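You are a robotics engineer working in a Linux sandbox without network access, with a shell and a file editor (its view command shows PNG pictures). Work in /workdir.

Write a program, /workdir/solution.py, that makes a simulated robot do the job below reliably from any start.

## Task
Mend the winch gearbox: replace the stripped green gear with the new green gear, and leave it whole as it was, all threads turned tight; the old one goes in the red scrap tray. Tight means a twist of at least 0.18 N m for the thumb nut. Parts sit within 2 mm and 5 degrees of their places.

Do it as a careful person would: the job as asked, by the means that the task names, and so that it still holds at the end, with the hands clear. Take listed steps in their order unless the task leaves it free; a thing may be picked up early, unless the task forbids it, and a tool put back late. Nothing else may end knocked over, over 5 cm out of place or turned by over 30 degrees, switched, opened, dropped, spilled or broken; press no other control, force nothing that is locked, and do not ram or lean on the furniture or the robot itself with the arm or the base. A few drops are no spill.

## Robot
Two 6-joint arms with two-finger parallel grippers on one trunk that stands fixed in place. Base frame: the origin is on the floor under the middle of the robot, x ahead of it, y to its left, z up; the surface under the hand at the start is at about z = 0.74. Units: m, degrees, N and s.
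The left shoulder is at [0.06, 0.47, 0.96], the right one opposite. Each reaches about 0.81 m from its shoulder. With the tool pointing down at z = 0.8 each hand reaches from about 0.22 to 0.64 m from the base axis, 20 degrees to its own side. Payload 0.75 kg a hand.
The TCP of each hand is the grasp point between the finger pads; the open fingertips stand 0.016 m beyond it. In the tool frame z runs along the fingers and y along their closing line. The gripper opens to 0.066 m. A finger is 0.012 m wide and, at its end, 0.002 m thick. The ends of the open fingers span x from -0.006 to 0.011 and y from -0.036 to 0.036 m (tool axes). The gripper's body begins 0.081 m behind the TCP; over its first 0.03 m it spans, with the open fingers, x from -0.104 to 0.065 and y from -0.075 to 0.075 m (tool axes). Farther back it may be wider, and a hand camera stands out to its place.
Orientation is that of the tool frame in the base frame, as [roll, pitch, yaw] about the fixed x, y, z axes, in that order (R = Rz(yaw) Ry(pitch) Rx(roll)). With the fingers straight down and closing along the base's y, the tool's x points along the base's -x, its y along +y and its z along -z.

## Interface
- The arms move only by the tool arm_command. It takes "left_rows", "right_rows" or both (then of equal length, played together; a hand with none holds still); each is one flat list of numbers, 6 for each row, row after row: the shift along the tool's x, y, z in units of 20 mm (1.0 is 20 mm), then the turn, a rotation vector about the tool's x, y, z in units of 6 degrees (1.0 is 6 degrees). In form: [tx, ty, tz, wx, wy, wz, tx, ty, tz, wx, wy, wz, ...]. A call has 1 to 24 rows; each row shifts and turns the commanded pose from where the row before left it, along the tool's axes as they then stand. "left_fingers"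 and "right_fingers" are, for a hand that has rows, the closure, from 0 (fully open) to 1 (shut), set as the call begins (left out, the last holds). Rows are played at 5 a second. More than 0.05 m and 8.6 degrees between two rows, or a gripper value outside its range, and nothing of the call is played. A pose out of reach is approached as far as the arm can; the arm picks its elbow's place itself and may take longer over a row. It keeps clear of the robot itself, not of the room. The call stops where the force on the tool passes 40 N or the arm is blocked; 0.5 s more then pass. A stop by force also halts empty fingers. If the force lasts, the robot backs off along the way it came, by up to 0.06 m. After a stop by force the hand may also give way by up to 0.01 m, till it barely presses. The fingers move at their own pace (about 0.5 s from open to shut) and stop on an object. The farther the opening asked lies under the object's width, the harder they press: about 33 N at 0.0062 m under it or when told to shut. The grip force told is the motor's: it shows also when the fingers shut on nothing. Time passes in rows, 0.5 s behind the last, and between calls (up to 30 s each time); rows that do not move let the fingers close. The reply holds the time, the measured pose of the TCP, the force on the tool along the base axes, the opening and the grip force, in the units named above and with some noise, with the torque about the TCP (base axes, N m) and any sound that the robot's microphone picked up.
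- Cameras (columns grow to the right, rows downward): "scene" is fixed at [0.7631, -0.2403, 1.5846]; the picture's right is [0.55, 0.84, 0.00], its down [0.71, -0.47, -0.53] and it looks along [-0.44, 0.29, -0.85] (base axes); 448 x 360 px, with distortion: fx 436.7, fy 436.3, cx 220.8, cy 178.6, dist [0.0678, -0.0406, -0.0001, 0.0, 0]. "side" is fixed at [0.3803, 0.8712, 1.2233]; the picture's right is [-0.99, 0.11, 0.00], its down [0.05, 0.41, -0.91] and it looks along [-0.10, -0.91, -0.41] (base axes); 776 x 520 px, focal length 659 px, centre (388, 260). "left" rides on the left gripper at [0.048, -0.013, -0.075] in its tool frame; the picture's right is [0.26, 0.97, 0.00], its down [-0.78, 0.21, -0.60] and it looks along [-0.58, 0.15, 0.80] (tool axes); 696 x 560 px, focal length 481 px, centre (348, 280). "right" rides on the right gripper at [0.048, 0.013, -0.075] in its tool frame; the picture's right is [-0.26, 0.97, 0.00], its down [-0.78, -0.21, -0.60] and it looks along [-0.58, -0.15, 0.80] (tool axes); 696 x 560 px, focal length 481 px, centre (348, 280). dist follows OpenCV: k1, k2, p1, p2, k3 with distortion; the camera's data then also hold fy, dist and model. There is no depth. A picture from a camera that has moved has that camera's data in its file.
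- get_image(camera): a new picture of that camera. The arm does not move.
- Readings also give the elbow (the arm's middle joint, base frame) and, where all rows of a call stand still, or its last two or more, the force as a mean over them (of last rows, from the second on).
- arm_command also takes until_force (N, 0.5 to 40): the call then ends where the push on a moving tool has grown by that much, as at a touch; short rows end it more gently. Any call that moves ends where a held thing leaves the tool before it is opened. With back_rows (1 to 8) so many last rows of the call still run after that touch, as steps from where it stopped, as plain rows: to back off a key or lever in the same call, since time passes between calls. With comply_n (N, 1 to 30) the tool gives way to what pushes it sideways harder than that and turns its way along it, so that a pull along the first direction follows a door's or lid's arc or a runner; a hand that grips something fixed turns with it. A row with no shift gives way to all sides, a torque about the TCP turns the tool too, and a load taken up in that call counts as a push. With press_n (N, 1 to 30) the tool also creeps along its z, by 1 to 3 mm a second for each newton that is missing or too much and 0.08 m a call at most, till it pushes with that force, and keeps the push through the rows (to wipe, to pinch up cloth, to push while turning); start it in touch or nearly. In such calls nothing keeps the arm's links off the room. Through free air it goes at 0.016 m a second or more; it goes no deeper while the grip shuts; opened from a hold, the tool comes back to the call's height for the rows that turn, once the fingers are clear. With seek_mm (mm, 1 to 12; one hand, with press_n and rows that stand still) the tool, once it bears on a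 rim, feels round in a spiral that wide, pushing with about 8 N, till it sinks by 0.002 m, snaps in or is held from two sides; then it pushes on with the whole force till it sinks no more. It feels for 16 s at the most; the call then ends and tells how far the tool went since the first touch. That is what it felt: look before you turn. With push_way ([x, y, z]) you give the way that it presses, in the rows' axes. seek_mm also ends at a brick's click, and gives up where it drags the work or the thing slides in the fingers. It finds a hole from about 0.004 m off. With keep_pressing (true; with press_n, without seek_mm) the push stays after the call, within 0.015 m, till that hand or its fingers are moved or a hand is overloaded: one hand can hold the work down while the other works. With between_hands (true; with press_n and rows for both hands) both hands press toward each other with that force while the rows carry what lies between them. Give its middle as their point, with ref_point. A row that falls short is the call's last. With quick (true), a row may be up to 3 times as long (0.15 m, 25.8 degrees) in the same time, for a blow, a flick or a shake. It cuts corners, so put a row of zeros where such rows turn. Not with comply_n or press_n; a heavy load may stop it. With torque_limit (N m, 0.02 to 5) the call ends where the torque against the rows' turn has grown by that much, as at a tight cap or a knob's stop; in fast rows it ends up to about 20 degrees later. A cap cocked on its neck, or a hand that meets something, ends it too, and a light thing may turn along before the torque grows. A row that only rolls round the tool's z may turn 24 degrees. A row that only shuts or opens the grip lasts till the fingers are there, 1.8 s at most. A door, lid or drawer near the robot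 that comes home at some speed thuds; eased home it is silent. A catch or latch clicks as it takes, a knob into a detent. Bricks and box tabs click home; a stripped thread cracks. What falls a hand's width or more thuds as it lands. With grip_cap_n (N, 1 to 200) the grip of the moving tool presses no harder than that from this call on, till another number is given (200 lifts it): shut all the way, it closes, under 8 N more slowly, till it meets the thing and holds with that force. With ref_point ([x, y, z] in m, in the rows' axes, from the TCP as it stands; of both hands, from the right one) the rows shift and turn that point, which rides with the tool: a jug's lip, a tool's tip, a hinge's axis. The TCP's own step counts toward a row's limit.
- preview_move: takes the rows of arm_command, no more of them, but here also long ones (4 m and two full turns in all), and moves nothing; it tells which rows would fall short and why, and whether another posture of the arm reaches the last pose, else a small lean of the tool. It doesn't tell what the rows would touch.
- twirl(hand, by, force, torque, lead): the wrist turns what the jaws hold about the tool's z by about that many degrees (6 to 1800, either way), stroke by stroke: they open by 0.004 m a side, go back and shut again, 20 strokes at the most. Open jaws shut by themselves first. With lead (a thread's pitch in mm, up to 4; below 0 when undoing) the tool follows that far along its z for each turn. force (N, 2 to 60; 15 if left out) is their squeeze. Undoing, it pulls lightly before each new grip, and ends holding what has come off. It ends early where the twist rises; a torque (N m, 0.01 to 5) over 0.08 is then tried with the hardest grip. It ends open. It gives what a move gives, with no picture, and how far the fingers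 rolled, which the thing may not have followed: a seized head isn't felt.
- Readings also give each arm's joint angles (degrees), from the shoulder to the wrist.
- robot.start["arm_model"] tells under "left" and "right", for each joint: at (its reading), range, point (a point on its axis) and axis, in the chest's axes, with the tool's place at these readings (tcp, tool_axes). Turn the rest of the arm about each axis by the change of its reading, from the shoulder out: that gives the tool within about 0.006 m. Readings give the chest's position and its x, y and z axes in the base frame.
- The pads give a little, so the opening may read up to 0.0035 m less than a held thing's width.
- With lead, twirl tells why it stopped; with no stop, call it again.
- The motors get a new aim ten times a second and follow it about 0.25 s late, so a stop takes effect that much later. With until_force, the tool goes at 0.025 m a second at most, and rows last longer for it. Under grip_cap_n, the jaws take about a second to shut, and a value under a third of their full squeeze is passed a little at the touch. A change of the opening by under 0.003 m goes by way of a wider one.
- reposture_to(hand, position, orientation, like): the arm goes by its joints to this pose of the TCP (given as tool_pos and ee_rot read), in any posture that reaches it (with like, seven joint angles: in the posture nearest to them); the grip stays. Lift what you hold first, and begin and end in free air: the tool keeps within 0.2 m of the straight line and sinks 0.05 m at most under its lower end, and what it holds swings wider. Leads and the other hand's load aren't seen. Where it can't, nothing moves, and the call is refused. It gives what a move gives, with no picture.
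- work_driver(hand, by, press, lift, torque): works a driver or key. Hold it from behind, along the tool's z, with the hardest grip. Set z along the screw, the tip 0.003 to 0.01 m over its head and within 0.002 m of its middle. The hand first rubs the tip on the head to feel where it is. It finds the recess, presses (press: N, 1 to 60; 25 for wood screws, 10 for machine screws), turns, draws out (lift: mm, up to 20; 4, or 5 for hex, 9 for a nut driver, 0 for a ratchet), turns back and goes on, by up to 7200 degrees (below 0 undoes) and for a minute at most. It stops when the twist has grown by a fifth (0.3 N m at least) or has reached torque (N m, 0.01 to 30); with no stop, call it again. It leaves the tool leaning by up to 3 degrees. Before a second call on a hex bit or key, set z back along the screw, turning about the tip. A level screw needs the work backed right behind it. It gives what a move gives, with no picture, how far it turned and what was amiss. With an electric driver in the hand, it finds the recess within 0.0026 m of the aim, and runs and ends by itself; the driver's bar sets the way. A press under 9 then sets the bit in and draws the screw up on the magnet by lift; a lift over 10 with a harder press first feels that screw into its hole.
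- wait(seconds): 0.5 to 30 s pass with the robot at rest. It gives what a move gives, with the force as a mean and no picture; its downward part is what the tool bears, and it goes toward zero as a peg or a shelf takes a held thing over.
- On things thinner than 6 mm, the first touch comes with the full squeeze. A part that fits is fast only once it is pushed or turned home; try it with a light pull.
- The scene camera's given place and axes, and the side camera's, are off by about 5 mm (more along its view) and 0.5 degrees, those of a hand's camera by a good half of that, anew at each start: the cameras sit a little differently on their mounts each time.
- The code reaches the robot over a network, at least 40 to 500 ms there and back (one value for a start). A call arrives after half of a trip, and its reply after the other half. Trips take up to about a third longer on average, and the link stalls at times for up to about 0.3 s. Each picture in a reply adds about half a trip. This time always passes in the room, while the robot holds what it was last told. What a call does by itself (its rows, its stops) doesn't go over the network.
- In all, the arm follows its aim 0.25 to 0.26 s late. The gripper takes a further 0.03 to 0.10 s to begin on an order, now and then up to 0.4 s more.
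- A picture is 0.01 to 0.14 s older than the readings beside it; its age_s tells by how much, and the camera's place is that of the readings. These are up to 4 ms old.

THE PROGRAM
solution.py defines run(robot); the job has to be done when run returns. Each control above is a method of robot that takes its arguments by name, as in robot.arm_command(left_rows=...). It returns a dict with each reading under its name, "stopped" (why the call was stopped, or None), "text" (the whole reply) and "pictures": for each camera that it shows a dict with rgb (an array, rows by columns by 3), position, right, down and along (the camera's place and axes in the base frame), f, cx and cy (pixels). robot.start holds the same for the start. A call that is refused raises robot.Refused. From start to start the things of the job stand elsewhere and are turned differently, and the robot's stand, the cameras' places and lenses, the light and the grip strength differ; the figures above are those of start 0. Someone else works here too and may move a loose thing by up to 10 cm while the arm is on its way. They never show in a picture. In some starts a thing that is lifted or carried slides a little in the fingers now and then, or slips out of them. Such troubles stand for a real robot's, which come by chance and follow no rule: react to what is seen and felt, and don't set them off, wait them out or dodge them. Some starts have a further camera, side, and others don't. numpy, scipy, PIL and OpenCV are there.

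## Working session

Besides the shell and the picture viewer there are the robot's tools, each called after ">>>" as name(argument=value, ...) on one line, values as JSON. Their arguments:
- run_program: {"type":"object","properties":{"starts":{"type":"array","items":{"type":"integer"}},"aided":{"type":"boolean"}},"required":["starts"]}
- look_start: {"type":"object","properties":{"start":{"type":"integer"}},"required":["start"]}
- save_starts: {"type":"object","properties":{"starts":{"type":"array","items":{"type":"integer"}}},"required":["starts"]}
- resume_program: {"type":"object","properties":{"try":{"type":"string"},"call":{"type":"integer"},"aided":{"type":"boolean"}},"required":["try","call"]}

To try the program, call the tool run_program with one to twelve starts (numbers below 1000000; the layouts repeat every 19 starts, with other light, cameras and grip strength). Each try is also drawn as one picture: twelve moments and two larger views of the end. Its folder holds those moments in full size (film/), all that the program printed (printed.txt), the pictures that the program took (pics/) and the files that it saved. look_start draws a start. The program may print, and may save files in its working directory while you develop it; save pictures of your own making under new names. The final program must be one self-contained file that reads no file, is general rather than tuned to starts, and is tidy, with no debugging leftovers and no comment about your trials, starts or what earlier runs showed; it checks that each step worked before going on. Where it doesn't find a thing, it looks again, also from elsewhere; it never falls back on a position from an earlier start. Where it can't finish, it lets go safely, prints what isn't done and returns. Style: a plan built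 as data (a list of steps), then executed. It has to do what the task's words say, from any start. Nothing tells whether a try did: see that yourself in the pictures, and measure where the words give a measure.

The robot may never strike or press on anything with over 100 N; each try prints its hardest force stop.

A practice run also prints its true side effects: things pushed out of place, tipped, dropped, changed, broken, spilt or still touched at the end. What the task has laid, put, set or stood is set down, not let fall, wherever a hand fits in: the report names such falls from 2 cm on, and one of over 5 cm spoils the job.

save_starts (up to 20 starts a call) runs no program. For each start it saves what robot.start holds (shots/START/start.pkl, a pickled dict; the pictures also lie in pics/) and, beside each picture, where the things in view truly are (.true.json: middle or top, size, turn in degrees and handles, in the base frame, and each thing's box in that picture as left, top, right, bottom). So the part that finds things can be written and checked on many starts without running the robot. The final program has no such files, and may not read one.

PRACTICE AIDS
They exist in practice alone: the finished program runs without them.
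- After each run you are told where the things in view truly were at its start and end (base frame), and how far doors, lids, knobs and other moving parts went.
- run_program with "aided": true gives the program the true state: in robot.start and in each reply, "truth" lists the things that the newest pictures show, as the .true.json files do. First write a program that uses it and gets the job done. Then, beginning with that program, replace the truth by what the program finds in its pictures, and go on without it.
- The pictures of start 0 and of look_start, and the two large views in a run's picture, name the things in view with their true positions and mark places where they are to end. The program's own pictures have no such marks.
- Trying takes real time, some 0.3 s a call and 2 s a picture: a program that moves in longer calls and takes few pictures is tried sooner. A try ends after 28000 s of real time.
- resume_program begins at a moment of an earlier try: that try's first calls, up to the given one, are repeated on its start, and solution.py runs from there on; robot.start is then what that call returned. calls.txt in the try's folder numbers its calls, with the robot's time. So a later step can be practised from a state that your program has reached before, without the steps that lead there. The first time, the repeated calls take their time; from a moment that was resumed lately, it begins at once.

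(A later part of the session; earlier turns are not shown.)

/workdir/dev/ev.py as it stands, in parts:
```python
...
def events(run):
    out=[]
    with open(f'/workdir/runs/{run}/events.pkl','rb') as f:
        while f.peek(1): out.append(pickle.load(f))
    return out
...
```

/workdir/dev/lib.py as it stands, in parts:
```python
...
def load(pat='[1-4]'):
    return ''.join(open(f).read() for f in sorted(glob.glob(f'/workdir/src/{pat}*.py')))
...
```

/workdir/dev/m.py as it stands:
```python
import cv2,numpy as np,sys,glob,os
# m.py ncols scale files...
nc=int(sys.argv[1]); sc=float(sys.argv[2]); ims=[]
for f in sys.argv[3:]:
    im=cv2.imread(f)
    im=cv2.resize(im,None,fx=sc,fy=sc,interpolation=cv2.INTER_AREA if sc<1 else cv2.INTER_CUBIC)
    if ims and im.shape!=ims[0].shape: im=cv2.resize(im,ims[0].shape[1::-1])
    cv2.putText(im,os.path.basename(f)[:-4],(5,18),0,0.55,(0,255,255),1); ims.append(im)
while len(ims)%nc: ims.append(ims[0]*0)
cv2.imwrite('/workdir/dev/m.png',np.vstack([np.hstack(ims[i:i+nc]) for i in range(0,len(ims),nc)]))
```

```bash
cd /workdir; cat dev/T.sh; grep -n "CHECKPOINT\|TROUBLE" runs/029_start35/log.txt; awk '/CHECKPOINT.*fit the bridge/{f=1} f' runs/029_start35/log.txt | cut -c1-220 | head -120
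```

```text
#!/bin/bash
# T.sh run before after : log round each TROUBLE
grep -v "surprise [0-9]\.\|surprise 1[0-9]\.\|_sight_" /workdir/runs/$1/log.txt | grep -B${2:-8} -A${3:-0} "TROUBLE\|FAILED\|Traceback" | sed -e 's/  */ /g; s/\[ /[/g; s/ \]/]/g' | cut -c1-${4:-170}
1:CHECKPOINT 0 step 0 look the bench over clock 0 cpu 0
38:CHECKPOINT 38 step 1 find the new gear clock 65 cpu 7
47:CHECKPOINT 42 step 2 unscrew the drum-end nut clock 72 cpu 8
109:CHECKPOINT 109 step 3 unscrew the motor-end nut clock 189 cpu 11
171:CHECKPOINT 171 step 4 take off the bridge bar clock 295 cpu 15
191:CHECKPOINT 190 step 5 take off the drum gear clock 330 cpu 19
211:CHECKPOINT 212 step 6 scrap the stripped gear clock 372 cpu 22
260:CHECKPOINT 241 step 7 fit the new gear clock 416 cpu 29
305:CHECKPOINT 268 step 8 fit the drum gear clock 460 cpu 32
350:CHECKPOINT 297 step 9 fit the bridge bar clock 510 cpu 36
422:TROUBLE fit the bridge bar the bridge bar is not down on its seat | call 339
432:TROUBLE fit the bridge bar the left hand was stopped | call 344
442:TROUBLE fit the bridge bar the left hand was stopped | call 349
452:TROUBLE fit the bridge bar the left hand was stopped | call 354
462:TROUBLE fit the bridge bar the left hand was stopped | call 359
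472:TROUBLE fit the bridge bar the left hand was stopped | call 364
482:TROUBLE fit the bridge bar the left hand was stopped | call 369
492:TROUBLE fit the bridge bar the left hand was stopped | call 374
CHECKPOINT 297 step 9 fit the bridge bar clock 510 cpu 36
n166_measure_bridge_bar call 300 score 0.67 n 249 [ 0.99  0.64 -0.34] [0.03 0.67 0.7 ]
n167_measure_bridge_bar call 300 score 0.67 n 249 [ 0.52  0.12 -0.9 ] [-0.1   0.41  0.  ]
n168_measure_bridge_bar call 300 score 0.67 n 249 [-0.02 -0.    0.09] [-0.01  0.14 -0.  ]
n169_measure_bridge_bar call 300 score 0.67 n 249 [-0.06 -0.02  0.16] [0.   0.08 0.  ]
n170_measure_bridge_bar call 300 score 0.67 n 249 [ 0.51  0.13 -0.9 ] [-0.1   0.41 -0.  ]
choice bridge bar left cost 3.7
relay inf None
take bridge bar left lean 0 roll 14 [403.05 472.64 739.4 ] tilt 0
n171_measure_bridge_bar call 302 score 0.60 n 156 [-4.46 -9.38 -0.53] [ 0.09 -0.5  -0.94]
n172_measure_bridge_bar call 302 score 0.60 n 156 [ 0.33  0.13 -1.16] [-0.03  0.    0.02]
n173_measure_bridge_bar call 304 score 0.62 n 203 [ 1.53  0.41 -0.58] [ 0.82  0.19 -0.03]
n174_measure_bridge_bar call 304 score 0.61 n 203 [ 0.64  0.27 -1.63] [0.33 0.13 0.01]
      shut 19.2 F [1.1 0.1 6.1]
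      lifted 32.5 F [-0.4 -0.8 -8.1]
n175_measure_bridge_bar call 309 score 0.46 n 152 [ 0.91  0.52 -0.85] [-1.21 -1.67 -0.03]
      in hand [-1.33 -0.24 17.9 ] [  1.34   1.48 -57.26] open 19.2 rel [-330.27 -229.84  -47.69] tilt [ 0.24 -1.27] yaw 141.9
n176_sight_left call 312 score 0.58 n 171 [-0.16  0.5   0.3 ] [ 0.07 -0.03 -0.1 ]
      surprise 0.3 box [376.    63.38] -128.1
n177_measure_bridge_bar call 312 score 0.45 n 184 [ 0.25 -0.02 -0.03] [-1.53 -1.86  0.15]
      in hand [-1.2   0.14 17.94] [  1.41  -0.92 -57.27] open 19.2 rel [-2.47 -0.6  39.41] tilt [ 0.19 -1.77] yaw 0.2
n178_sight_left call 314 score 0.54 n 213 [-0.7   0.01  0.1 ] [ 0.23 -0.27 -0.08]
      surprise 1.1 box [376.21  62.88] -128.1
n179_measure_bridge_bar call 314 score 0.45 n 184 [0.24 0.28 0.51] [ 0.07 -0.4  -0.02]
      in hand [-0.8   0.16 17.44] [  1.11  -1.19 -57.27] open 19.2 rel [-0.11 -0.64 16.96] tilt [0.56 0.07] yaw 0.0
      aimed True rel [-0.11 -0.64 16.96] tilt [0.56 0.07] yaw 0.0
      touched rel [ 1.42  0.38 13.9 ] tilt [ 0.12 -0.37] yaw -0.0 F [ 3.9 -4.4  4.7]
      sought rel [ 1.23 -0.49  5.6 ] tilt [ 0.01 -0.38] yaw 0.1 F [-0.1  1.3  4.5]
n180_sight_left call 317 score 0.51 n 246 [-0.26 -0.58  0.16] [ 0.17 -0.21  0.01]
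      surprise 0.7 box [376.75  62.77] -128.0
n181_measure_bridge_bar call 317 score 0.50 n 189 [-0.62 -0.83  1.39] [-2.58  2.56  0.37]
      in hand [-2.06  0.14 16.02] [  4.71  -0.75 -57.1 ] open 19.2 rel [ 3.03 -0.3   7.02] tilt [-3.59  0.04] yaw 0.5
n182_sight_left call 320 score 0.56 n 173 [ 0.21  0.72 -0.02] [0.09 0.05 0.14]
      surprise 0.3 box [376.93  63.27] -128.0
n183_measure_bridge_bar call 320 score 0.49 n 189 [-0.05 -0.09 -0.29] [-0.17 -0.06  0.  ]
      in hand [-2.2   0.17 16.3 ] [  4.8   -0.91 -57.09] open 19.2 rel [-0.54 -0.1  43.5 ] tilt [ 0.01 -0.3 ] yaw -0.2
n184_sight_left call 322 score 0.55 n 214 [ 0.43 -0.31 -0.24] [0.19 0.17 0.1 ]
      surprise 0.8 box [376.81  62.56] -128.1
n185_measure_bridge_bar call 322 score 0.49 n 190 [-0.1  -0.14  0.01] [ 0.11 -0.05 -0.03]
      in hand [-2.36  0.17 16.28] [  4.69  -0.88 -57.1 ] open 19.2 rel [-0.27  2.38 22.74] tilt [ 0.28 -0.27] yaw -0.1
      aimed True rel [-0.24 -0.07 19.65] tilt [0.48 0.4 ] yaw -0.1
      touched rel [-0.12 -0.41 13.77] tilt [0.46 0.78] yaw -0.2 F [-2.2  4.2  3.3]
      sought rel [0.52 1.07 6.36] tilt [0.27 0.34] yaw -0.1 F [-2.   3.4  4.9]
n186_sight_left call 326 score 0.47 n 255 [-0.28 -0.14 -0.15] [ 0.   -0.09 -0.11]
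      surprise 0.4 box [376.5   62.72] -128.2
n187_measure_bridge_bar call 326 score 0.53 n 129 [1.17 1.5  0.44] [-3.8   3.5  -0.37]
      in hand [-0.79  0.12 15.95] [  9.79  -0.48 -56.45] open 19.2 rel [-0.81  0.95  6.78] tilt [-4.87  0.76] yaw -0.5
      pressed rel [-0.93  1.36  6.7 ] tilt [-4.94  0.7 ] yaw -0.6 F [-3.1  3.4  6.9]
n188_sight_left call 328 score 0.51 n 233 [-0.17 -0.14  0.44] [ 0.23 -0.21 -0.16]
      surprise 0.9 box [376.67  62.82] -128.1
n189_measure_bridge_bar call 328 score 0.54 n 128 [0.05 0.14 0.09] [ 0.26  0.6  -0.08]
      in hand [-0.65  0.02 15.88] [  9.96   0.16 -56.42] open 19.2 rel [-0.96  1.23  6.95] tilt [-5.09  1.35] yaw -0.7
      pressed rel [-1.02  1.46  6.88] tilt [-5.06  1.34] yaw -0.7 F [-0.9  0.7  8.3]
n190_sight_left call 330 score 0.53 n 234 [-0.18 -0.11  0.2 ] [ 0.16 -0.21 -0.02]
      surprise 0.6 box [376.78  62.88] -128.0
n191_measure_bridge_bar call 330 score 0.53 n 130 [-0.    0.07  0.08] [ 0.48  0.48 -0.07]
      in hand [-0.58 -0.07 15.8 ] [  9.88   0.84 -56.43] open 19.2 rel [-0.97  1.34  6.97] tilt [-4.97  2.02] yaw -0.8
      pressed rel [-1.18  1.78  6.74] tilt [-4.98  1.87] yaw -0.8 F [ 2.7 -2.6 10.9]
n192_sight_left call 332 score 0.55 n 234 [-0.27 -0.2  -0.05] [0.08 0.01 0.14]
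      surprise 0.1 box [376.88  62.95] -127.9
n193_measure_bridge_bar call 332 score 0.54 n 129 [-0.02  0.07  0.11] [ 0.54  0.5  -0.07]
      in hand [-0.52 -0.18 15.7 ] [  9.77   1.56 -56.44] open 19.2 rel [-0.95  1.55  6.79] tilt [-4.87  2.59] yaw -0.7
      pressed rel [-0.99  2.17  6.76] tilt [-4.9   2.41] yaw -0.7 F [-0.5  0.3 13. ]
n194_sight_left call 334 score 0.54 n 224 [0.01 0.01 0.05] [ 0.06 -0.03  0.04]
      surprise 0.0 box [377.16  63.1 ] -128.1
n195_measure_bridge_bar call 334 score 0.53 n 129 [0.   0.07 0.11] [ 0.3   0.2  -0.03]
      in hand [-0.44 -0.25 15.6 ] [  9.65   1.91 -56.44] open 19.1 rel [-1.11  2.1   6.87] tilt [-4.78  2.75] yaw -0.7
      released [-1.37  1.94 -2.77]
n196_sight_left call 339 score 0.57 n 501 [ 0.3  -0.12 -0.8 ] [ 0.27  0.4  -0.06]
      surprise 4.7 box [377.15  63.07] -128.1
n197_measure_bridge_bar call 339 score 0.23 n 189 [ -2.91   0.49 -11.33] [ 2.95 -1.28  0.34]
      mounted False rel [-1.11  2.1   6.87] tilt [-4.78  2.75] yaw -0.7
TROUBLE fit the bridge bar the bridge bar is not down on its seat | call 339
n198_measure_bridge_bar call 343 score 0.17 n 120 [0.28 0.09 0.46] [ 0.22 -0.   -0.17]
n199_measure_bridge_bar call 343 score 0.39 n 119 [ 2.04 -1.58  0.61] [-0.01  0.    0.13]
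n200_measure_bridge_bar call 343 score 0.39 n 119 [ 0.02 -0.01  0.  ] [-0.07 -0.08 -0.  ]
n201_measure_bridge_bar call 343 score 0.39 n 119 [ 0.06 -0.02 -0.09] [-0.07 -0.08 -0.  ]
n202_measure_bridge_bar call 343 score 0.39 n 119 [-0.02  0.06 -0.03] [-0.02 -0.02  0.  ]
choice bridge bar left cost 138.5
relay 147.0 [340. 392.]
take bridge bar left lean 24 roll -77 [358.67  92.38 740.27] tilt 0
  call 344 arm_command {'left_fingers': 0.303030303030303} -> stopped in row 24 (left hand): the force on the tool passed its limit at 46 N (the readings are from after the stop); the commanded pose is now the measured o
TROUBLE fit the bridge bar the left hand was stopped | call 344
n203_measure_bridge_bar call 348 score 0.43 n 118 [ 1.99 -2.33 -0.82] [-1.18 -1.29 -0.18]
n204_measure_bridge_bar call 348 score 0.40 n 118 [-0.24  0.17 -0.14] [-0.02 -0.02  0.08]
n205_measure_bridge_bar call 348 score 0.40 n 118 [ 0.01 -0.02 -0.01] [-0.08 -0.1  -0.  ]
n206_measure_bridge_bar call 348 score 0.41 n 118 [ 0.12 -0.12 -0.24] [-0.09 -0.1  -0.  ]
n207_measure_bridge_bar call 348 score 0.40 n 118 [-0.04 -0.01 -0.05] [-0.02 -0.02  0.01]
choice bridge bar left cost 133.0
relay 141.4 [340. 392.]
take bridge bar left lean 27 roll -77 [357.21  92.16 740.25] tilt 0
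  call 349 arm_command {'left_fingers': 0.303030303030303} -> stopped in row 24 (left hand): the force on the tool passed its limit at 58 N (the readings are from after the stop); the commanded pose is now the measured o
TROUBLE fit the bridge bar the left hand was stopped | call 349
n208_measure_bridge_bar call 353 score 0.41 n 113 [ 1.63 -2.27 -0.59] [-0.78 -0.78 -0.11]
n209_measure_bridge_bar call 353 score 0.37 n 114 [-0.14  0.11 -0.1 ] [-0.02 -0.02  0.08]
n210_measure_bridge_bar call 353 score 0.37 n 115 [ 0.02 -0.02 -0.  ] [-0.08 -0.09 -0.  ]
n211_measure_bridge_bar call 353 score 0.38 n 114 [ 0.1  -0.08 -0.18] [-0.08 -0.09  0.  ]
n212_measure_bridge_bar call 353 score 0.37 n 115 [-0.02  0.01 -0.05] [-0.02 -0.02  0.  ]
choice bridge bar left cost 132.5
relay 140.9 [340. 392.]
take bridge bar left lean 27 roll -77 [357.07  92.12 740.25] tilt 0
  call 354 arm_command {'left_fingers': 0.303030303030303} -> stopped in row 24 (left hand): the force on the tool passed its limit at 62 N (the readings are from after the stop); the commanded pose is now the measured o
TROUBLE fit the bridge bar the left hand was stopped | call 354
n213_measure_bridge_bar call 358 score 0.45 n 117 [ 2.75 -2.65 -1.54] [-2.18 -2.63 -0.03]
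n214_measure_bridge_bar call 358 score 0.37 n 117 [-0.49  0.37 -0.25] [-0.03 -0.04  0.05]
n215_measure_bridge_bar call 358 score 0.37 n 117 [ 0.02 -0.02 -0.01] [-0.1  -0.13  0.  ]
n216_measure_bridge_bar call 358 score 0.38 n 117 [ 0.15 -0.11 -0.26] [-0.11 -0.14  0.01]
n217_measure_bridge_bar call 358 score 0.37 n 117 [-0.03  0.02 -0.06] [-0.02 -0.03 -0.01]
choice bridge bar left cost 133.2
relay 141.6 [340. 392.]
take bridge bar left lean 27 roll -77 [357.43  92.3  740.24] tilt 0
  call 359 arm_command {'left_fingers': 0.303030303030303} -> stopped in row 24 (left hand): the force on the tool passed its limit at 46 N (the readings are from after the stop); the commanded pose is now the measured o
TROUBLE fit the bridge bar the left hand was stopped | call 359
n218_measure_bridge_bar call 363 score 0.45 n 120 [ 2.48 -2.44 -1.15] [-1.59 -2.17  0.04]
n219_measure_bridge_bar call 363 score 0.39 n 118 [-0.4   0.23 -0.22] [-0.03 -0.04 -0.06]
n220_measure_bridge_bar call 363 score 0.39 n 118 [ 0.02 -0.03 -0.01] [-0.11 -0.14  0.  ]
n221_measure_bridge_bar call 363 score 0.40 n 120 [ 0.17 -0.16 -0.34] [-0.12 -0.16  0.  ]
n222_measure_bridge_bar call 363 score 0.40 n 118 [-0.06 -0.03 -0.08] [-0.02 -0.03 -0.01]
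choice bridge bar left cost 133.6
relay 142.0 [340. 392.]
```

View /workdir/runs/029_start35/film.png

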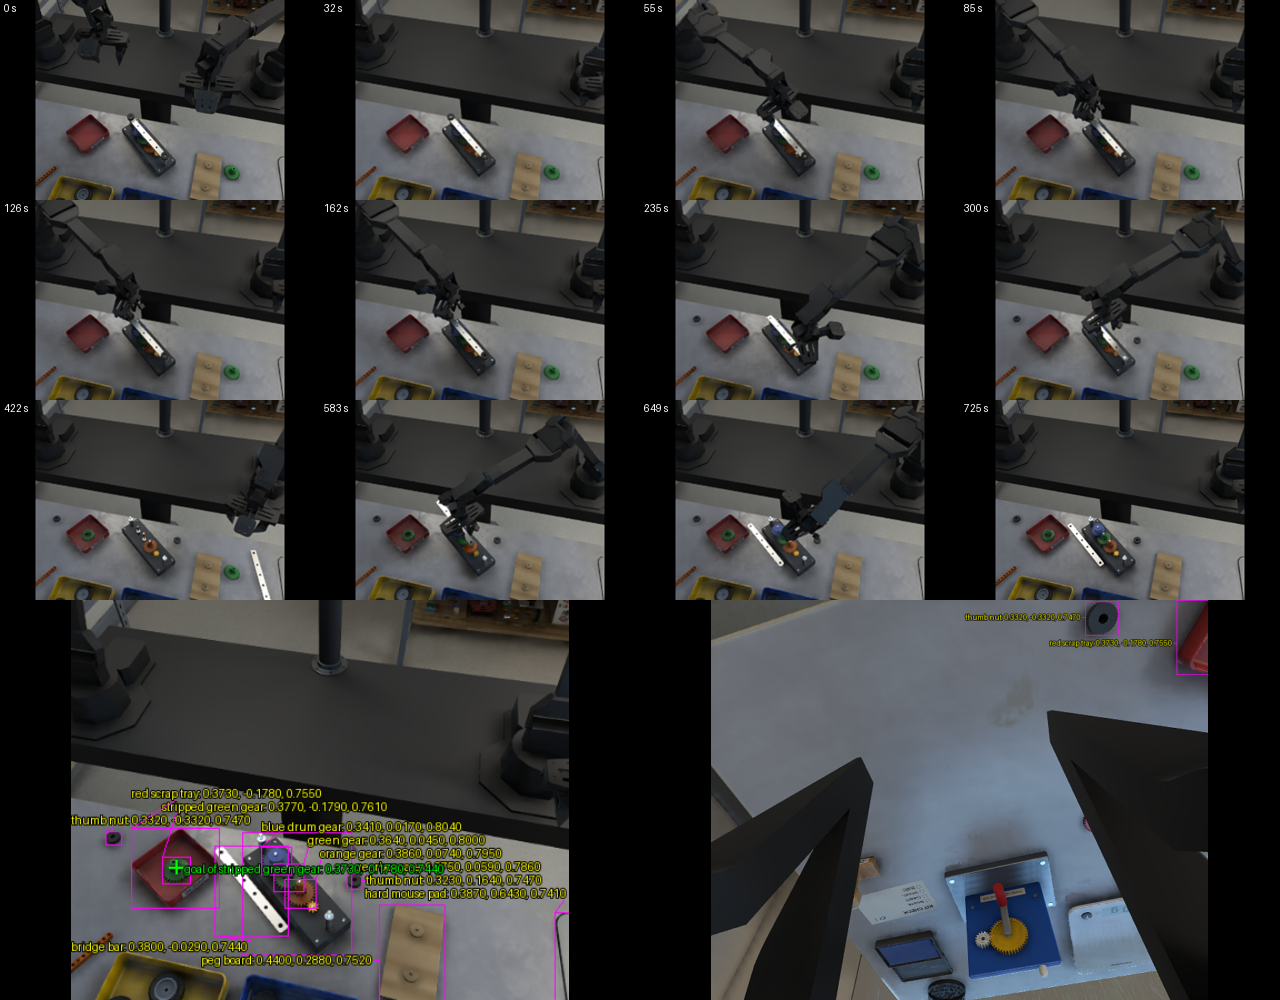

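```bash
cd /workdir; R=runs/029_start35; python dev/m.py 3 0.75 $R/n179_* $R/n181_* $R/n185_* $R/n187_* $R/n195_* $R/n197_* ; python - <<'E'
import sys; sys.path.insert(0,'dev')
import pickle, numpy as np
ev=[]
with open('runs/029_start35/events.pkl','rb') as f:
    while f.peek(1): ev.append(pickle.load(f))
for i in range(309,345):
    n,a,r=ev[i]
    t={x['name']:x for x in r.get('truth',[]) or []}
    b=t.get('bridge bar'); c=t.get('gearbox case')
    print(i,n,'%.1f'%r.get('clock',0), r.get('left_width'), b and (np.round(1000*np.array(b['centre']),1), b.get('yaw'), b.get('tilt')), c and np.round(1000*np.array(c['centre']),1), [l for l in r.get('text','').split('\n') if 'sound' in l.lower() or 'heard' in l.lower()])
E
```

```text
309 get_image 0.0 None (array([473., 479., 777.]), 13.0, 1) [375.  60. 786.] []
310 arm_command 536.1 0.0192 (array([382.,  94., 863.]), -92.0, 1) [375.  60. 786.] []
311 arm_command 538.4 0.0192 (array([331.,   6., 861.]), -129.0, 1) [375.  60. 786.] []
312 get_image 0.0 None (array([331.,   6., 861.]), -129.0, 1) [375.  60. 786.] []
313 arm_command 541.5 0.0192 (array([330.,   4., 838.]), -129.0, 2) [375.  60. 786.] []
314 get_image 0.0 None (array([330.,   4., 838.]), -129.0, 2) [375.  60. 786.] []
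315 arm_command 544.1 0.0192 (array([330.,   2., 837.]), -129.0, 1) [375.  60. 786.] []
316 arm_command 548.7 0.0192 (array([330.,   2., 835.]), -128.0, 5) [375.  60. 786.] []
317 get_image 0.0 None (array([330.,   2., 835.]), -128.0, 5) [375.  60. 786.] []
318 arm_command 552.7 0.0192 (array([330.,   3., 864.]), -129.0, 5) [375.  60. 786.] []
319 arm_command 553.9 0.0192 (array([331.,   5., 867.]), -129.0, 2) [375.  60. 786.] []
320 get_image 0.0 None (array([331.,   5., 867.]), -129.0, 2) [375.  60. 786.] []
321 arm_command 557.3 0.0192 (array([333.,   3., 846.]), -129.0, 2) [375.  60. 786.] []
322 get_image 0.0 None (array([333.,   3., 846.]), -129.0, 2) [375.  60. 786.] []
323 arm_command 559.6 0.0192 (array([331.,   5., 843.]), -129.0, 2) [375.  60. 786.] []
324 arm_command 561.2 0.0192 (array([330.,   5., 837.]), -129.0, 3) [375.  60. 786.] []
325 arm_command 565.7 0.0192 (array([331.,   4., 835.]), -129.0, 5) [375.  60. 786.] []
326 get_image 0.0 None (array([331.,   4., 835.]), -129.0, 5) [375.  60. 786.] []
327 arm_command 571.5 0.0192 (array([331.,   4., 835.]), -129.0, 5) [375.  60. 786.] []
328 get_image 0.0 None (array([331.,   4., 835.]), -129.0, 5) [375.  60. 786.] []
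329 arm_command 577.2 0.0192 (array([331.,   4., 835.]), -129.0, 5) [375.  60. 786.] []
330 get_image 0.0 None (array([331.,   4., 835.]), -129.0, 5) [375.  60. 786.] []
331 arm_command 582.9 0.0192 (array([332.,   4., 835.]), -129.0, 5) [375.  60. 786.] []
332 get_image 0.0 None (array([332.,   4., 835.]), -129.0, 5) [375.  60. 786.] []
333 arm_command 588.5 0.0191 (array([332.,   3., 835.]), -129.0, 5) [375.  60. 786.] []
334 get_image 0.0 None (array([332.,   3., 835.]), -129.0, 5) [375.  60. 786.] []
335 arm_command 590.6 0.0191 (array([333.,   2., 836.]), -130.0, 5) [375.  60. 786.] []
336 arm_command 591.6 0.0401 (array([380., -29., 744.]), -128.0, 180) [375.  60. 786.] []
337 arm_command 593.7 0.0401 (array([380., -29., 744.]), -128.0, 180) [375.  60. 786.] []
338 arm_command 594.5 0.05 (array([380., -29., 744.]), -128.0, 180) [375.  60. 786.] []
339 get_image 0.0 None (array([380., -29., 744.]), -128.0, 180) [375.  60. 786.] []
340 arm_command 596.3 0.05 (array([380., -29., 744.]), -128.0, 180) [375.  60. 786.] []
341 arm_command 597.7 0.05 (array([380., -29., 744.]), -128.0, 180) [375.  60. 786.] []
342 arm_command 601.5 0.066 (array([380., -29., 744.]), -128.0, 180) [375.  60. 786.] []
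343 get_image 0.0 None (array([380., -29., 744.]), -128.0, 180) [375.  60. 786.] []
344 arm_command 610.4 0.0447 (array([380., -29., 744.]), -128.0, 180) [375.  60. 786.] []
```

View /workdir/dev/m.png

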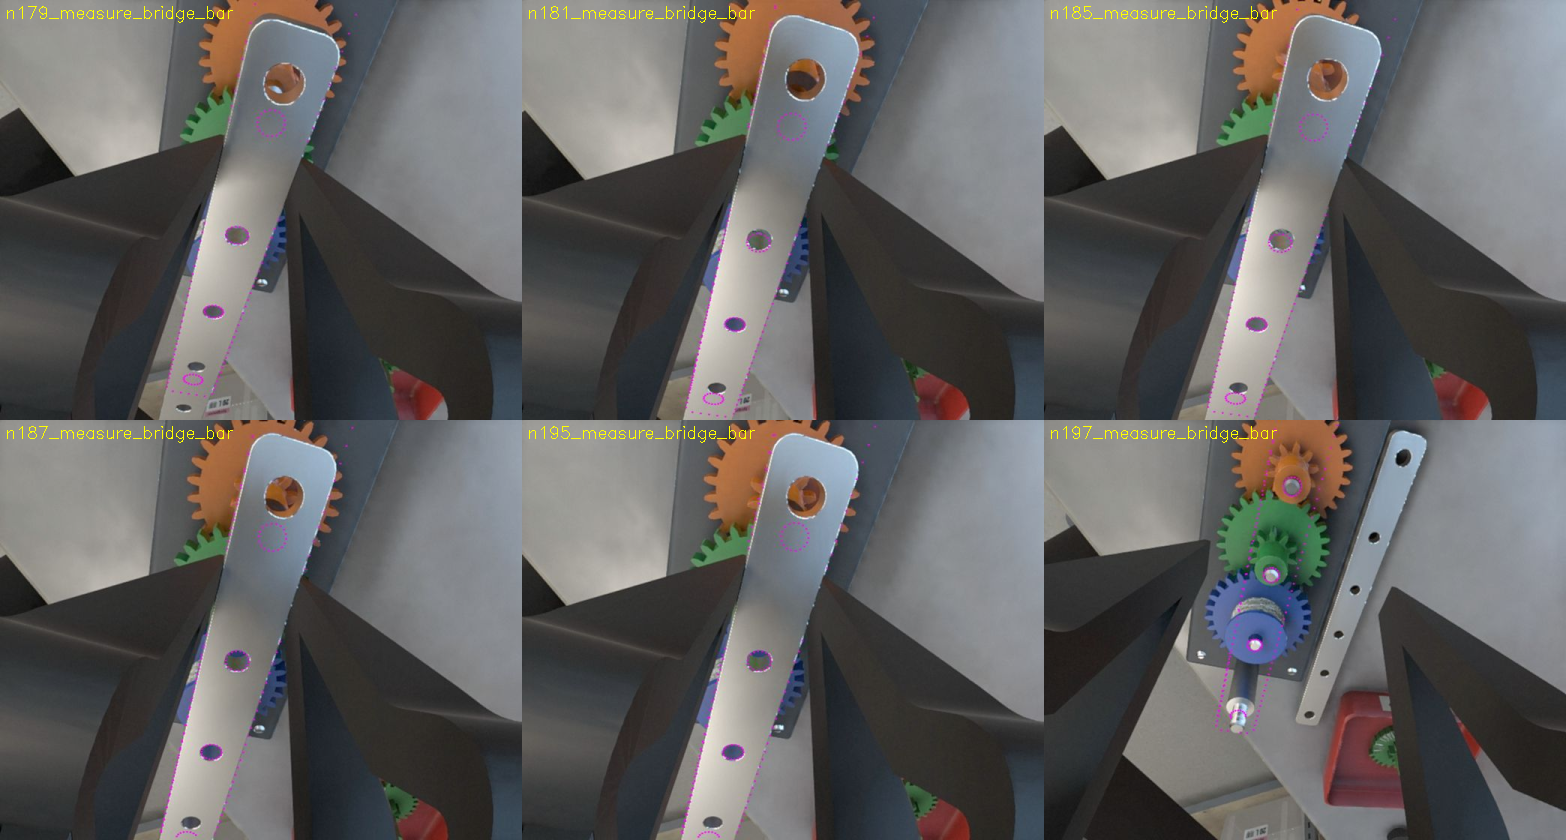

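```bash
cd /workdir; R=runs/029_start35; sed -n 171,191p $R/log.txt | cut -c1-200; python dev/m.py 3 0.75 $R/n166_* $R/n170_* $R/n172_* $R/n174_* $R/n175_* $R/n199_*;  python - <<'E'
import sys; sys.path.insert(0,'dev')
import pickle, numpy as np
ev=[]
with open('runs/029_start35/events.pkl','rb') as f:
    while f.peek(1): ev.append(pickle.load(f))
last=None
for i in range(180,310):
    n,a,r=ev[i]
    t={x['name']:x for x in r.get('truth',[]) or []}
    b=t.get('bridge bar'); c=t.get('gearbox case')
    s=b and (tuple(np.round(1000*np.array(b['centre']),1)), b.get('yaw'), b.get('tilt'))
    if s and s!=last: print(i,n,'%.1f'%r.get('clock',0), s); last=s
E
```

```text
CHECKPOINT 171 step 4 take off the bridge bar clock 295 cpu 15
choice bridge bar left cost 1.7
relay inf None
take bridge bar left lean 0 roll -76 [376.02  63.12 818.  ] tilt 0
n076_sight_left call 173 score 0.57 n 717 [-0.11 -0.34  0.54] [ 0.28 -0.03  0.11]
      surprise 2.2 box [376.02  63.12] -127.8
      shut 19.2 F [ 0.4 -0.3  5.4]
      lifted 9.9 F [ 4.2 -6.5 -7.1]
n077_box_rise_left call 178 score 0.45 n 289 [-0.03 -0.14 -0.53] [-0.52  0.02 -0.06]
      lifted 31.0 F [-1.   0.6 -7.8]
n078_box_rise_left call 180 score 0.32 n 320 [-0.4  -0.12 -0.67] [-0.43 -0.01 -0.  ]
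n079_measure_bridge_bar call 180 score 0.62 n 184 [-0.08  0.39  0.44] [-0.5  -0.74  0.07]
      in hand [-0.18  0.13 16.75] [ -0.25  -0.75 -57.29] open 19.2 rel [-0.55 -1.26 31.43] tilt [ 0.22 -0.46] yaw 0.1
n080_measure_bridge_bar call 183 score 0.59 n 187 [ 1.17  0.27 -0.71] [-0.01 -0.06 -0.09]
      in hand [-1.38  0.11 17.47] [ -0.2   -0.73 -57.29] open 19.2 rel [-342.95 -227.05  -36.18] tilt [ 0.12 -0.14] yaw 142.7
      set down bridge bar [404.  472.  740.3] height -1.6 F [-1.4  0.2 11.1]
      released [-0.22 -0.62 -0.09]
n081_measure_bridge_bar call 190 score 0.77 n 203 [-1.26 -0.66  0.84] [-0.36  0.28 -0.09]
n082_measure_bridge_bar call 190 score 0.75 n 162 [ 0.29  0.17 -0.71] [-0.15  0.25  0.01]
    truth gearbox 375 60 786 y-129 t0; green g 402 372 757 y31 t0; blue dr 341 17 804 y-129 t0; bridge  408 470 744 y14 t0; thumb n 323 164 747 y80 t0; thumb n 332 -332 747 y46 t0; strippe 365 44 800 
CHECKPOINT 190 step 5 take off the drum gear clock 330 cpu 19
180 get_image 0.0 ((np.float64(374.0), np.float64(61.0), np.float64(853.0)), -129.0, 0)
181 arm_command 316.8 ((np.float64(406.0), np.float64(426.0), np.float64(857.0)), -1.0, 0)
182 arm_command 319.3 ((np.float64(412.0), np.float64(471.0), np.float64(787.0)), 14.0, 1)
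184 arm_command 322.8 ((np.float64(409.0), np.float64(470.0), np.float64(753.0)), 14.0, 1)
185 arm_command 324.5 ((np.float64(408.0), np.float64(470.0), np.float64(744.0)), 14.0, 1)
187 arm_command 326.5 ((np.float64(408.0), np.float64(470.0), np.float64(744.0)), 14.0, 0)
301 arm_command 520.5 ((np.float64(473.0), np.float64(477.0), np.float64(744.0)), 13.0, 0)
302 get_image 0.0 ((np.float64(475.0), np.float64(478.0), np.float64(744.0)), 13.0, 0)
308 arm_command 529.8 ((np.float64(473.0), np.float64(479.0), np.float64(777.0)), 13.0, 1)
```

View /workdir/dev/m.png

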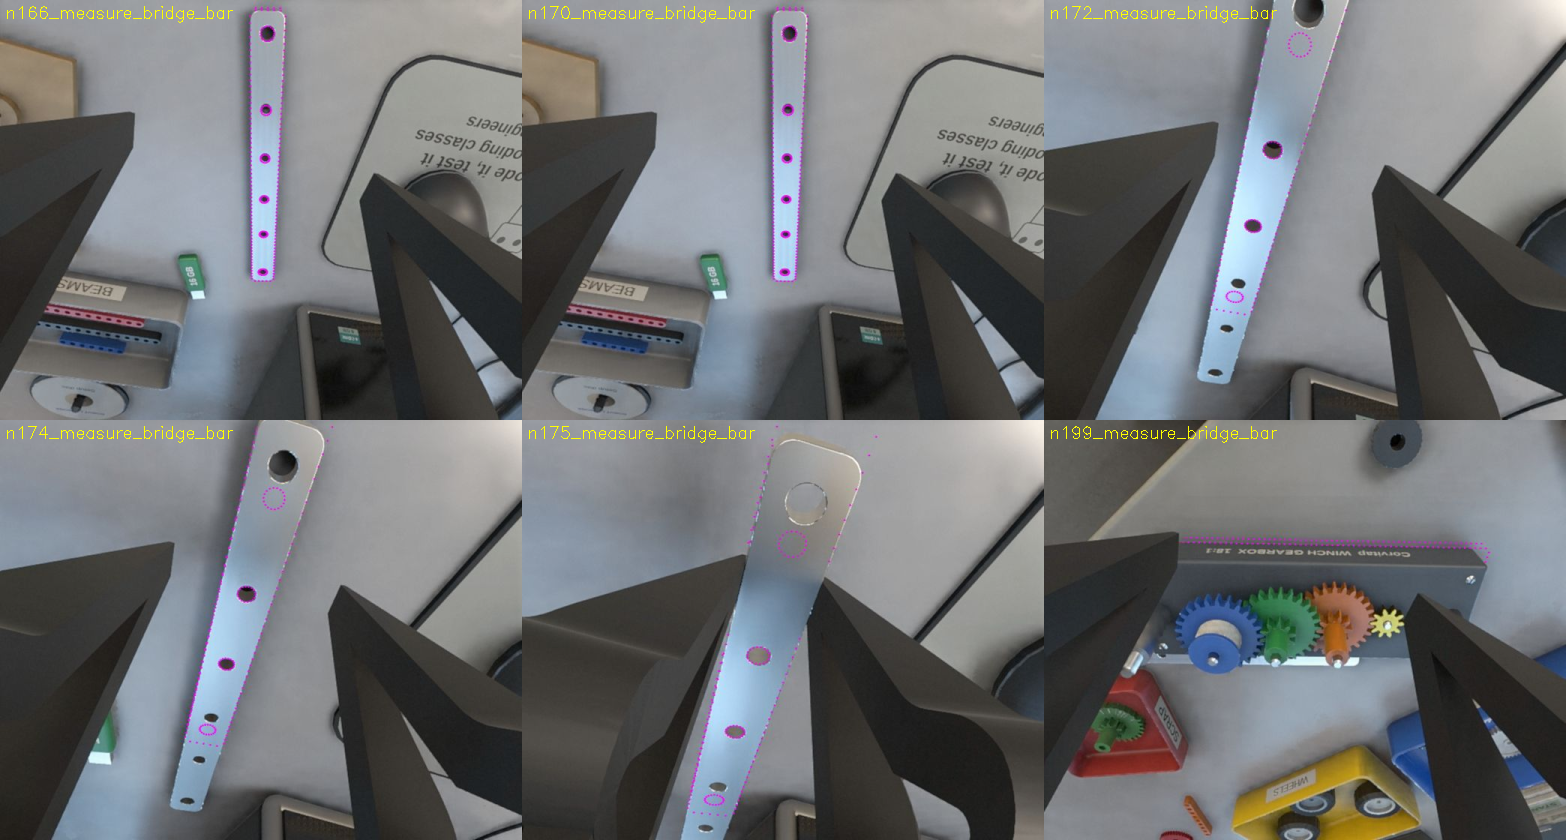

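```bash
cd /workdir; R=runs/029_start34; grep -n "CHECKPOINT\|TROUBLE" $R/log.txt | cut -c1-150; awk '/CHECKPOINT.*screw on the motor/{f=1} f' $R/log.txt | grep -v "surprise [0-9]\.\|_sight_\|_measure_" | sed -e 's/  */ /g; s/\[ /[/g; s/ \]/]/g' | cut -c1-230 | head -150
```

```text
1:CHECKPOINT 0 step 0 look the bench over clock 0 cpu 0
38:CHECKPOINT 39 step 1 find the new gear clock 69 cpu 7
44:CHECKPOINT 43 step 2 unscrew the drum-end nut clock 77 cpu 8
106:CHECKPOINT 109 step 3 unscrew the motor-end nut clock 193 cpu 11
148:TROUBLE unscrew the motor-end nut the fingers do not get round the motor-end nut | call 164
245:CHECKPOINT 291 step 4 take off the bridge bar clock 538 cpu 20
265:CHECKPOINT 313 step 5 take off the drum gear clock 582 cpu 24
285:CHECKPOINT 332 step 6 scrap the stripped gear clock 616 cpu 26
347:CHECKPOINT 356 step 7 fit the new gear clock 655 cpu 35
388:CHECKPOINT 385 step 8 fit the drum gear clock 710 cpu 38
433:CHECKPOINT 410 step 9 fit the bridge bar clock 754 cpu 42
475:CHECKPOINT 434 step 10 screw on the motor-end nut clock 802 cpu 49
673:TROUBLE screw on the motor-end nut the left hand was stopped as it turned | call 684
692:TROUBLE screw on the motor-end nut the left hand was stopped as it turned | call 707
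713:TROUBLE screw on the motor-end nut the left hand was stopped as it turned | call 732
735:TROUBLE screw on the motor-end nut the gearbox is no longer where it was | call 759
777:TROUBLE screw on the motor-end nut the left hand was stopped as it turned | call 808
798:TROUBLE screw on the motor-end nut the left hand was stopped as it turned | call 836
848:TROUBLE screw on the motor-end nut the fingers do not get round the motor-end nut | call 905
860:TROUBLE screw on the motor-end nut the gearbox is no longer where it was | call 920
CHECKPOINT 434 step 10 screw on the motor-end nut clock 802 cpu 49
take motor-end nut left lean 26 roll 71 [385.45 312.46 740.09] tilt 0
 shut 26.2 F [-3.5 3.6 3.9]
 lifted 34.1 F [2.3 -1.8 -8.2]
 in hand [5.55 0.15 22.19] [-25.63 -0.15 -51.24] open 26.2 rel [-161.06 -271.48 -53.73] tilt [-0.78 0.43] yaw 133.3
 in hand [5.76 0.18 21.54] [-24.2 -0.16 -51.94] open 26.2 rel [0.23 -0.98 33.12] tilt [1.18 -0.51] yaw 100.4
 in hand [5.43 0.3 22.14] [-24.11 -0.44 -51.97] open 26.2 rel [0.05 -1.63 10.11] tilt [0.32 0.45] yaw 101.0
 aimed True rel [0.36 -0.12 12.46] tilt [-0.19 0.14] yaw 100.5
 touched rel [-0.83 -1.52 6.03] tilt [0.14 0.36] yaw 100.9 F [4.3 -10.2 10.1]
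 turned -120 rise 6.68 T [-0.04 -0.27 0.1] roll T 0.02 F [-17.5 15.6 4.8]
 lifted -0.0 F [-3.3 2.2 -12.7]
n227_box_rise_left call 457 score 0.42 n 303 [-3.47 2.32 -1.45] [-0.2 -0.54 1.21]
 released [6.42 0.05 0.37]
 rise 6.68 seen -0.36 miss [5.99 2.7 4.13]
 shut 26.6 F [14.3 -21.6 -1.2]
 turned -120 rise 6.27 T [-0.02 -0.31 0.09] roll T 0.05 F [-17.8 15.8 3.1]
 released [2.9 3. -1.71]
 rise 6.27 seen -0.09 miss [5.3 -1.06 -0.94]
 shut 26.5 F [4. -3.9 -1.5]
 turned -130 rise 5.82 T [-0.14 -0.46 0.11] roll T 0.10 F [-17. 14.7 0.6]
 released [3.35 2.64 -1.3]
 rise 5.82 seen -0.19 miss [6.67 0.42 1.13]
 shut 26.4 F [5.4 -8.4 4.5]
 turned -130 rise 5.36 T [-0.07 -0.24 0.14] roll T -0.02 F [-14.9 12.8 0.4]
 released [2.05 3.25 -0.8]
 rise 5.36 seen -0.07 miss [6.7 -2.03 2.3]
 shut 26.6 F [-1.5 2.9 0.2]
 turned -130 rise 4.91 T [-0.09 -0.4 0.15] roll T 0.04 F [-16.3 13.4 1.8]
 released [1.7 2.36 -1.84]
 rise 4.91 seen -0.10 miss [3.94 -0.17 -0.76]
 shut 26.3 F [-1.5 1.7 3.3]
 turned -130 rise 4.46 T [0.02 -0.18 0.13] roll T -0.04 F [-14.8 13.3 1.]
 released [3.31 3.19 0.15]
 rise 4.46 seen -0.09 miss [6.13 0.31 2.89]
 shut 26.6 F [8. -11.4 -0.6]
 turned -130 rise 4.01 T [-0.02 -0.32 0.1] roll T 0.05 F [-16.3 14.7 2.6]
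 released [3.24 3.47 -1.69]
 rise 4.01 seen -0.28 miss [7.67 0.83 2.05]
 shut 26.4 F [-2.7 4.9 -2.1]
 turned -130 rise 3.56 T [-0.04 -0.29 0.1] roll T 0.04 F [-18.8 15.8 1.5]
 released [2.95 4.37 -2.99]
 rise 3.56 seen -0.26 miss [5.95 0.17 2.07]
 shut 26.8 F [5.7 -9.9 -0.7]
 turned -130 rise 3.11 T [-0.06 -0.17 0.12] roll T -0.03 F [-14.5 13.8 1.9]
 released [2.67 2.75 1.71]
 rise 3.11 seen +0.07 miss [7.09 0.86 1.57]
 shut 26.3 F [-11.3 16.9 0.3]
 turned -130 rise 2.66 T [-0.06 -0.29 0.09] roll T 0.05 F [-16.3 15.1 2.8]
 released [3.51 2.89 0.02]
 rise 2.66 seen +0.01 miss [8.58 1.31 1.93]
 shut 26.6 F [15.1 -23.3 -0.4]
 turned -130 rise 2.20 T [-0.03 -0.37 0.13] roll T 0.03 F [-13.3 9.8 0.1]
 released [4.91 4.87 -0.24]
 rise 2.20 seen +0.04 miss [7.67 -0.7 -0.06]
 shut 26.6 F [-10.2 18. -0.5]
 turned -130 rise 1.75 T [-0.09 -0.32 0.15] roll T 0.01 F [-17.9 15.4 2.6]
 released [3.55 4.33 1.09]
 rise 1.75 seen -0.27 miss [4.93 -2.7 -3.07]
 shut 26.3 F [14.7 -22.6 0.]
 turned -130 rise 1.30 T [-0.02 -0.33 0.08] roll T 0.06 F [-17.9 15.7 4.7]
 released [3.6 3.67 -1.22]
 rise 1.30 seen -0.27 miss [8.18 -0.23 -1.68]
 shut 26.8 F [12.4 -20.1 -0.4]
 turned -130 rise 0.85 T [0. -0.3 0.11] roll T 0.03 F [-18.6 14.8 3.2]
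 released [4.54 4.32 -0.46]
 rise 0.85 seen +0.02 miss [6.75 0.19 -2.07]
 shut 26.4 F [14.4 -24.1 0.1]
 turned -72 rise 0.60 T [-0.15 -0.34 0.01] roll T 0.07 F [-10.6 10.4 0.9]
 turned -15 rise 0.55 T [-0.07 -0.36 0.16] roll T -0.01 F [-12.8 13. 3.3]
 turned -15 rise 0.50 T [-0.11 -0.34 0.42] roll T -0.23 F [-12.9 10.7 3.3]
 turned -5 rise 0.48 T [-0.02 -0.35 0.47] roll T -0.27 F [-12.4 10.4 1.9]
 turned -5 rise 0.46 T [-0.01 -0.34 0.53] roll T -0.33 F [-14.6 12.7 3.1]
 turned -5 rise 0.44 T [0.04 -0.43 0.6] roll T -0.36 F [-14.7 12.2 3.9]
 turned -5 rise 0.43 T [0. -0.53 0.58] roll T -0.30 F [-17.3 14. 2.3]
 turned -5 rise 0.41 T [0.01 -0.49 0.55] roll T -0.30 F [-17.7 13.8 3.1]
 turned -2 rise 0.40 T [-0.15 -0.47 0.56] roll T -0.30 F [-17.5 14.5 1.2]
 released [2.67 6.15 0.1]
 rise 0.40 seen -0.31 miss [6.63 -2.11 -4.82]
 shut 26.4 F [-12.1 19.6 0.8]
 turned -15 rise 0.35 T [0.4 0.19 0.44] roll T -0.21 F [12.3 -18.5 -2.7]
 turned -5 rise 0.33 T [0.51 0.13 0.37] roll T -0.11 F [11.8 -18.2 -1.6]
 turned -15 rise 0.28 T [0.37 0.13 0.45] roll T -0.27 F [7.2 -13.3 -2.4]
 turned -5 rise 0.26 T [0.44 0.11 0.38] roll T -0.18 F [10.4 -14.4 -2.4]
 turned -5 rise 0.24 T [0.1 -0.11 0.22] roll T -0.14 F [8.1 -9.6 -4.4]
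 turned -15 rise 0.19 T [0.49 0.09 0.41] roll T -0.23 F [11.5 -15.8 -2.6]
 turned -5 rise 0.17 T [0.23 -0.18 0.29] roll T -0.13 F [8.5 -11.3 -3.3]
 turned -15 rise 0.12 T [0.01 -0.46 0.46] roll T -0.23 F [-10.7 9.7 2.]
 turned -5 rise 0.10 T [0.08 -0.42 0.44] roll T -0.21 F [-10.9 8.8 1.9]
 turned -5 rise 0.09 T [0.07 -0.42 0.42] roll T -0.19 F [-12.6 9.7 3.4]
 turned -5 rise 0.07 T [0.06 -0.41 0.31] roll T -0.09 F [-8.2 5.7 1.]
 turned -15 rise 0.02 T [0.09 -0.55 0.56] roll T -0.26 F [-13.3 10.7 1.8]
 turned -5 rise -0.00 T [0.11 -0.4 0.52] roll T -0.30 F [-12.2 8.4 0.4]
 turned -5 rise -0.02 T [-0.13 -0.43 0.44] roll T -0.20 F [-15.2 12.2 2.5]
 turned -5 rise -0.04 T [-0.04 -0.47 0.42] roll T -0.18 F [-16.7 12.8 0.1]
 turned -5 rise -0.05 T [-0.1 -0.23 0.33] roll T -0.19 F [-11.1 8.2 2.]
 rise -0.05 seen +0.60 miss [-0.33 -0.66 0.48]
 shut 26.8 F [-10.2 16.4 -0.6]
 turned -15 rise -0.10 T [0.36 0.13 0.55] roll T -0.33 F [11.8 -19.8 -1.6]
 turned -5 rise -0.12 T [0.49 0.13 0.49] roll T -0.23 F [9.6 -17.2 -0.5]
 turned -5 rise -0.14 T [0.41 0.09 0.53] roll T -0.30 F [8.8 -16.4 -1.]
 turned -5 rise -0.16 T [0.41 0.12 0.47] roll T -0.26 F [7. -14.5 -0.2]
 turned -5 rise -0.17 T [0.48 0.2 0.38] roll T -0.16 F [9.9 -14.6 -0.4]
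 turned -5 rise -0.19 T [0.53 0.13 0.37] roll T -0.13 F [10. -15.6 0.1]
 turned -15 rise -0.24 T [0.64 0.12 0.46] roll T -0.22 F [7.6 -12.2 -1.2]
 turned -5 rise -0.26 T [0.53 0.05 0.33] roll T -0.14 F [8.8 -12.4 -0.7]
 turned -15 rise -0.31 T [0. -0.34 0.42] roll T -0.26 F [-11.1 10.7 1.9]
 turned -5 rise -0.33 T [0.07 -0.36 0.36] roll T -0.18 F [-11.9 10.8 2.6]
 turned -5 rise -0.35 T [0.04 -0.39 0.37] roll T -0.18 F [-12.6 11.8 2.3]
 turned -5 rise -0.37 T [0.09 -0.4 0.35] roll T -0.15 F [-13.2 11.2 1.2]
 turned -5 rise -0.38 T [0. -0.19 0.25] roll T -0.15 F [-12.1 9.9 2.5]
 turned -5 rise -0.40 T [0.04 -0.38 0.47] roll T -0.28 F [-15.2 12.4 3.2]
 turned -5 rise -0.42 T [0.04 -0.32 0.49] roll T -0.32 F [-15.7 13.8 2.5]
 turned -5 rise -0.43 T [0.01 -0.45 0.22] roll T -0.03 F [-16.3 14.3 2.2]
 turned -15 rise -0.49 T [-0.01 -0.41 0.15] roll T 0.01 F [-18.5 16.7 2.8]
 turned -5 rise -0.50 T [-0.01 -0.42 0.26] roll T -0.09 F [-19.5 16.8 2.3]
 released [0.92 -6.21 -1.36]
 rise -0.50 seen +0.33 miss [5.67 -2.24 -5.67]
 shut 26.8 F [0.8 -2.5 4.1]
 turned -15 rise -0.56 T [0.37 0.09 0.55] roll T -0.33 F [10.8 -19.7 -2.7]
 turned -5 rise -0.57 T [0.53 0.2 0.62] roll T -0.33 F [10.2 -17.2 -1.4]
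 turned -5 rise -0.59 T [0.48 0.19 0.5] roll T -0.25 F [7.7 -14.9 -1.6]
 turned -5 rise -0.61 T [0.34 0.06 0.39] roll T -0.21 F [5. -9.4 -1.9]
 turned -5 rise -0.63 T [0.47 0.22 0.33] roll T -0.12 F [7.5 -14. -1.1]
 turned -15 rise -0.68 T [0.08 0.15 0.31] roll T -0.28 F [10.9 -14.7 -4.3]
 turned -5 rise -0.70 T [0.52 0.01 0.23] roll T -0.02 F [10.6 -14.7 -3.4]
 turned -15 rise -0.75 T [-0.08 -0.29 0.13] roll T -0.04 F [-10.3 10.8 1.3]
 turned -15 rise -0.80 T [-0.04 -0.38 0.34] roll T -0.16 F [-7.6 6.2 0.5]
 turned -15 rise -0.85 T [-0.12 -0.51 0.28] roll T -0.03 F [-9.8 5.8 -0.3]
 turned -15 rise -0.90 T [-0.17 -0.31 0.15] roll T 0.02 F [-8.8 5.5 0.8]
 call 684 arm_command {} -> stopped in row 5 (left hand): the held thing left the tool; the commanded pose is now the measured one ['clock: 1238.0', 'stopped in row 5 (left hand): the held thing left the tool; the commanded pose i
TROUBLE screw on the motor-end nut the left hand was stopped as it turned | call 684
 rise -0.90 seen +1.15 miss [-0.08 -0.83 0.33]
 shut 26.8 F [12.4 -20.2 0.5]
 turned -15 rise -0.96 T [0.21 -0.02 0.36] roll T -0.23 F [9.6 -15.1 0.4]
 turned -5 rise -0.97 T [0.32 0.03 0.41] roll T -0.22 F [12.6 -19.4 -0.3]
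 turned -5 rise -0.99 T [0.34 0.08 0.5] roll T -0.30 F [9.7 -17. 0.4]
 turned -5 rise -1.01 T [0.45 0.1 0.43] roll T -0.19 F [9.3 -15.3 -0.4]
 turned -5 rise -1.02 T [0.41 0.12 0.39] roll T -0.19 F [8.7 -15.3 0.2]
 turned -5 rise -1.04 T [0.45 0.12 0.31] roll T -0.11 F [8.8 -14.3 0.4]
 turned -15 rise -1.09 T [0.49 0.11 0.45] roll T -0.25 F [7.9 -12. 0.5]
 turned -5 rise -1.11 T [0.31 0. 0.18] roll T -0.06 F [8.1 -11.6 -0.1]
 turned -15 rise -1.16 T [-0.06 -0.31 0.02] roll T 0.08 F [-11.8 12.1 1.6]
 turned -15 rise -1.22 T [0.02 -0.41 0.08] roll T 0.10 F [-13.5 12.5 3.5]
 call 707 arm_command {} -> stopped in row 5 (left hand): the held thing left the tool; the commanded pose is now the measured one ['clock: 1274.0', 'stopped in row 5 (left hand): the held thing left the tool; the commanded pose i
TROUBLE screw on the motor-end nut the left hand was stopped as it turned | call 707
 rise -1.22 seen +1.69 miss [0.06 -0.29 0.2]
 shut 26.8 F [11. -17.4 0.1]
 turned -15 rise -1.27 T [0.34 0.05 0.41] roll T -0.22 F [13.6 -21.3 0.5]
 turned -5 rise -1.29 T [0.26 0.06 0.53] roll T -0.36 F [11.7 -19.2 -1.1]
 turned -5 rise -1.30 T [0.19 0.01 0.43] roll T -0.30 F [7.2 -12.8 0.6]
```

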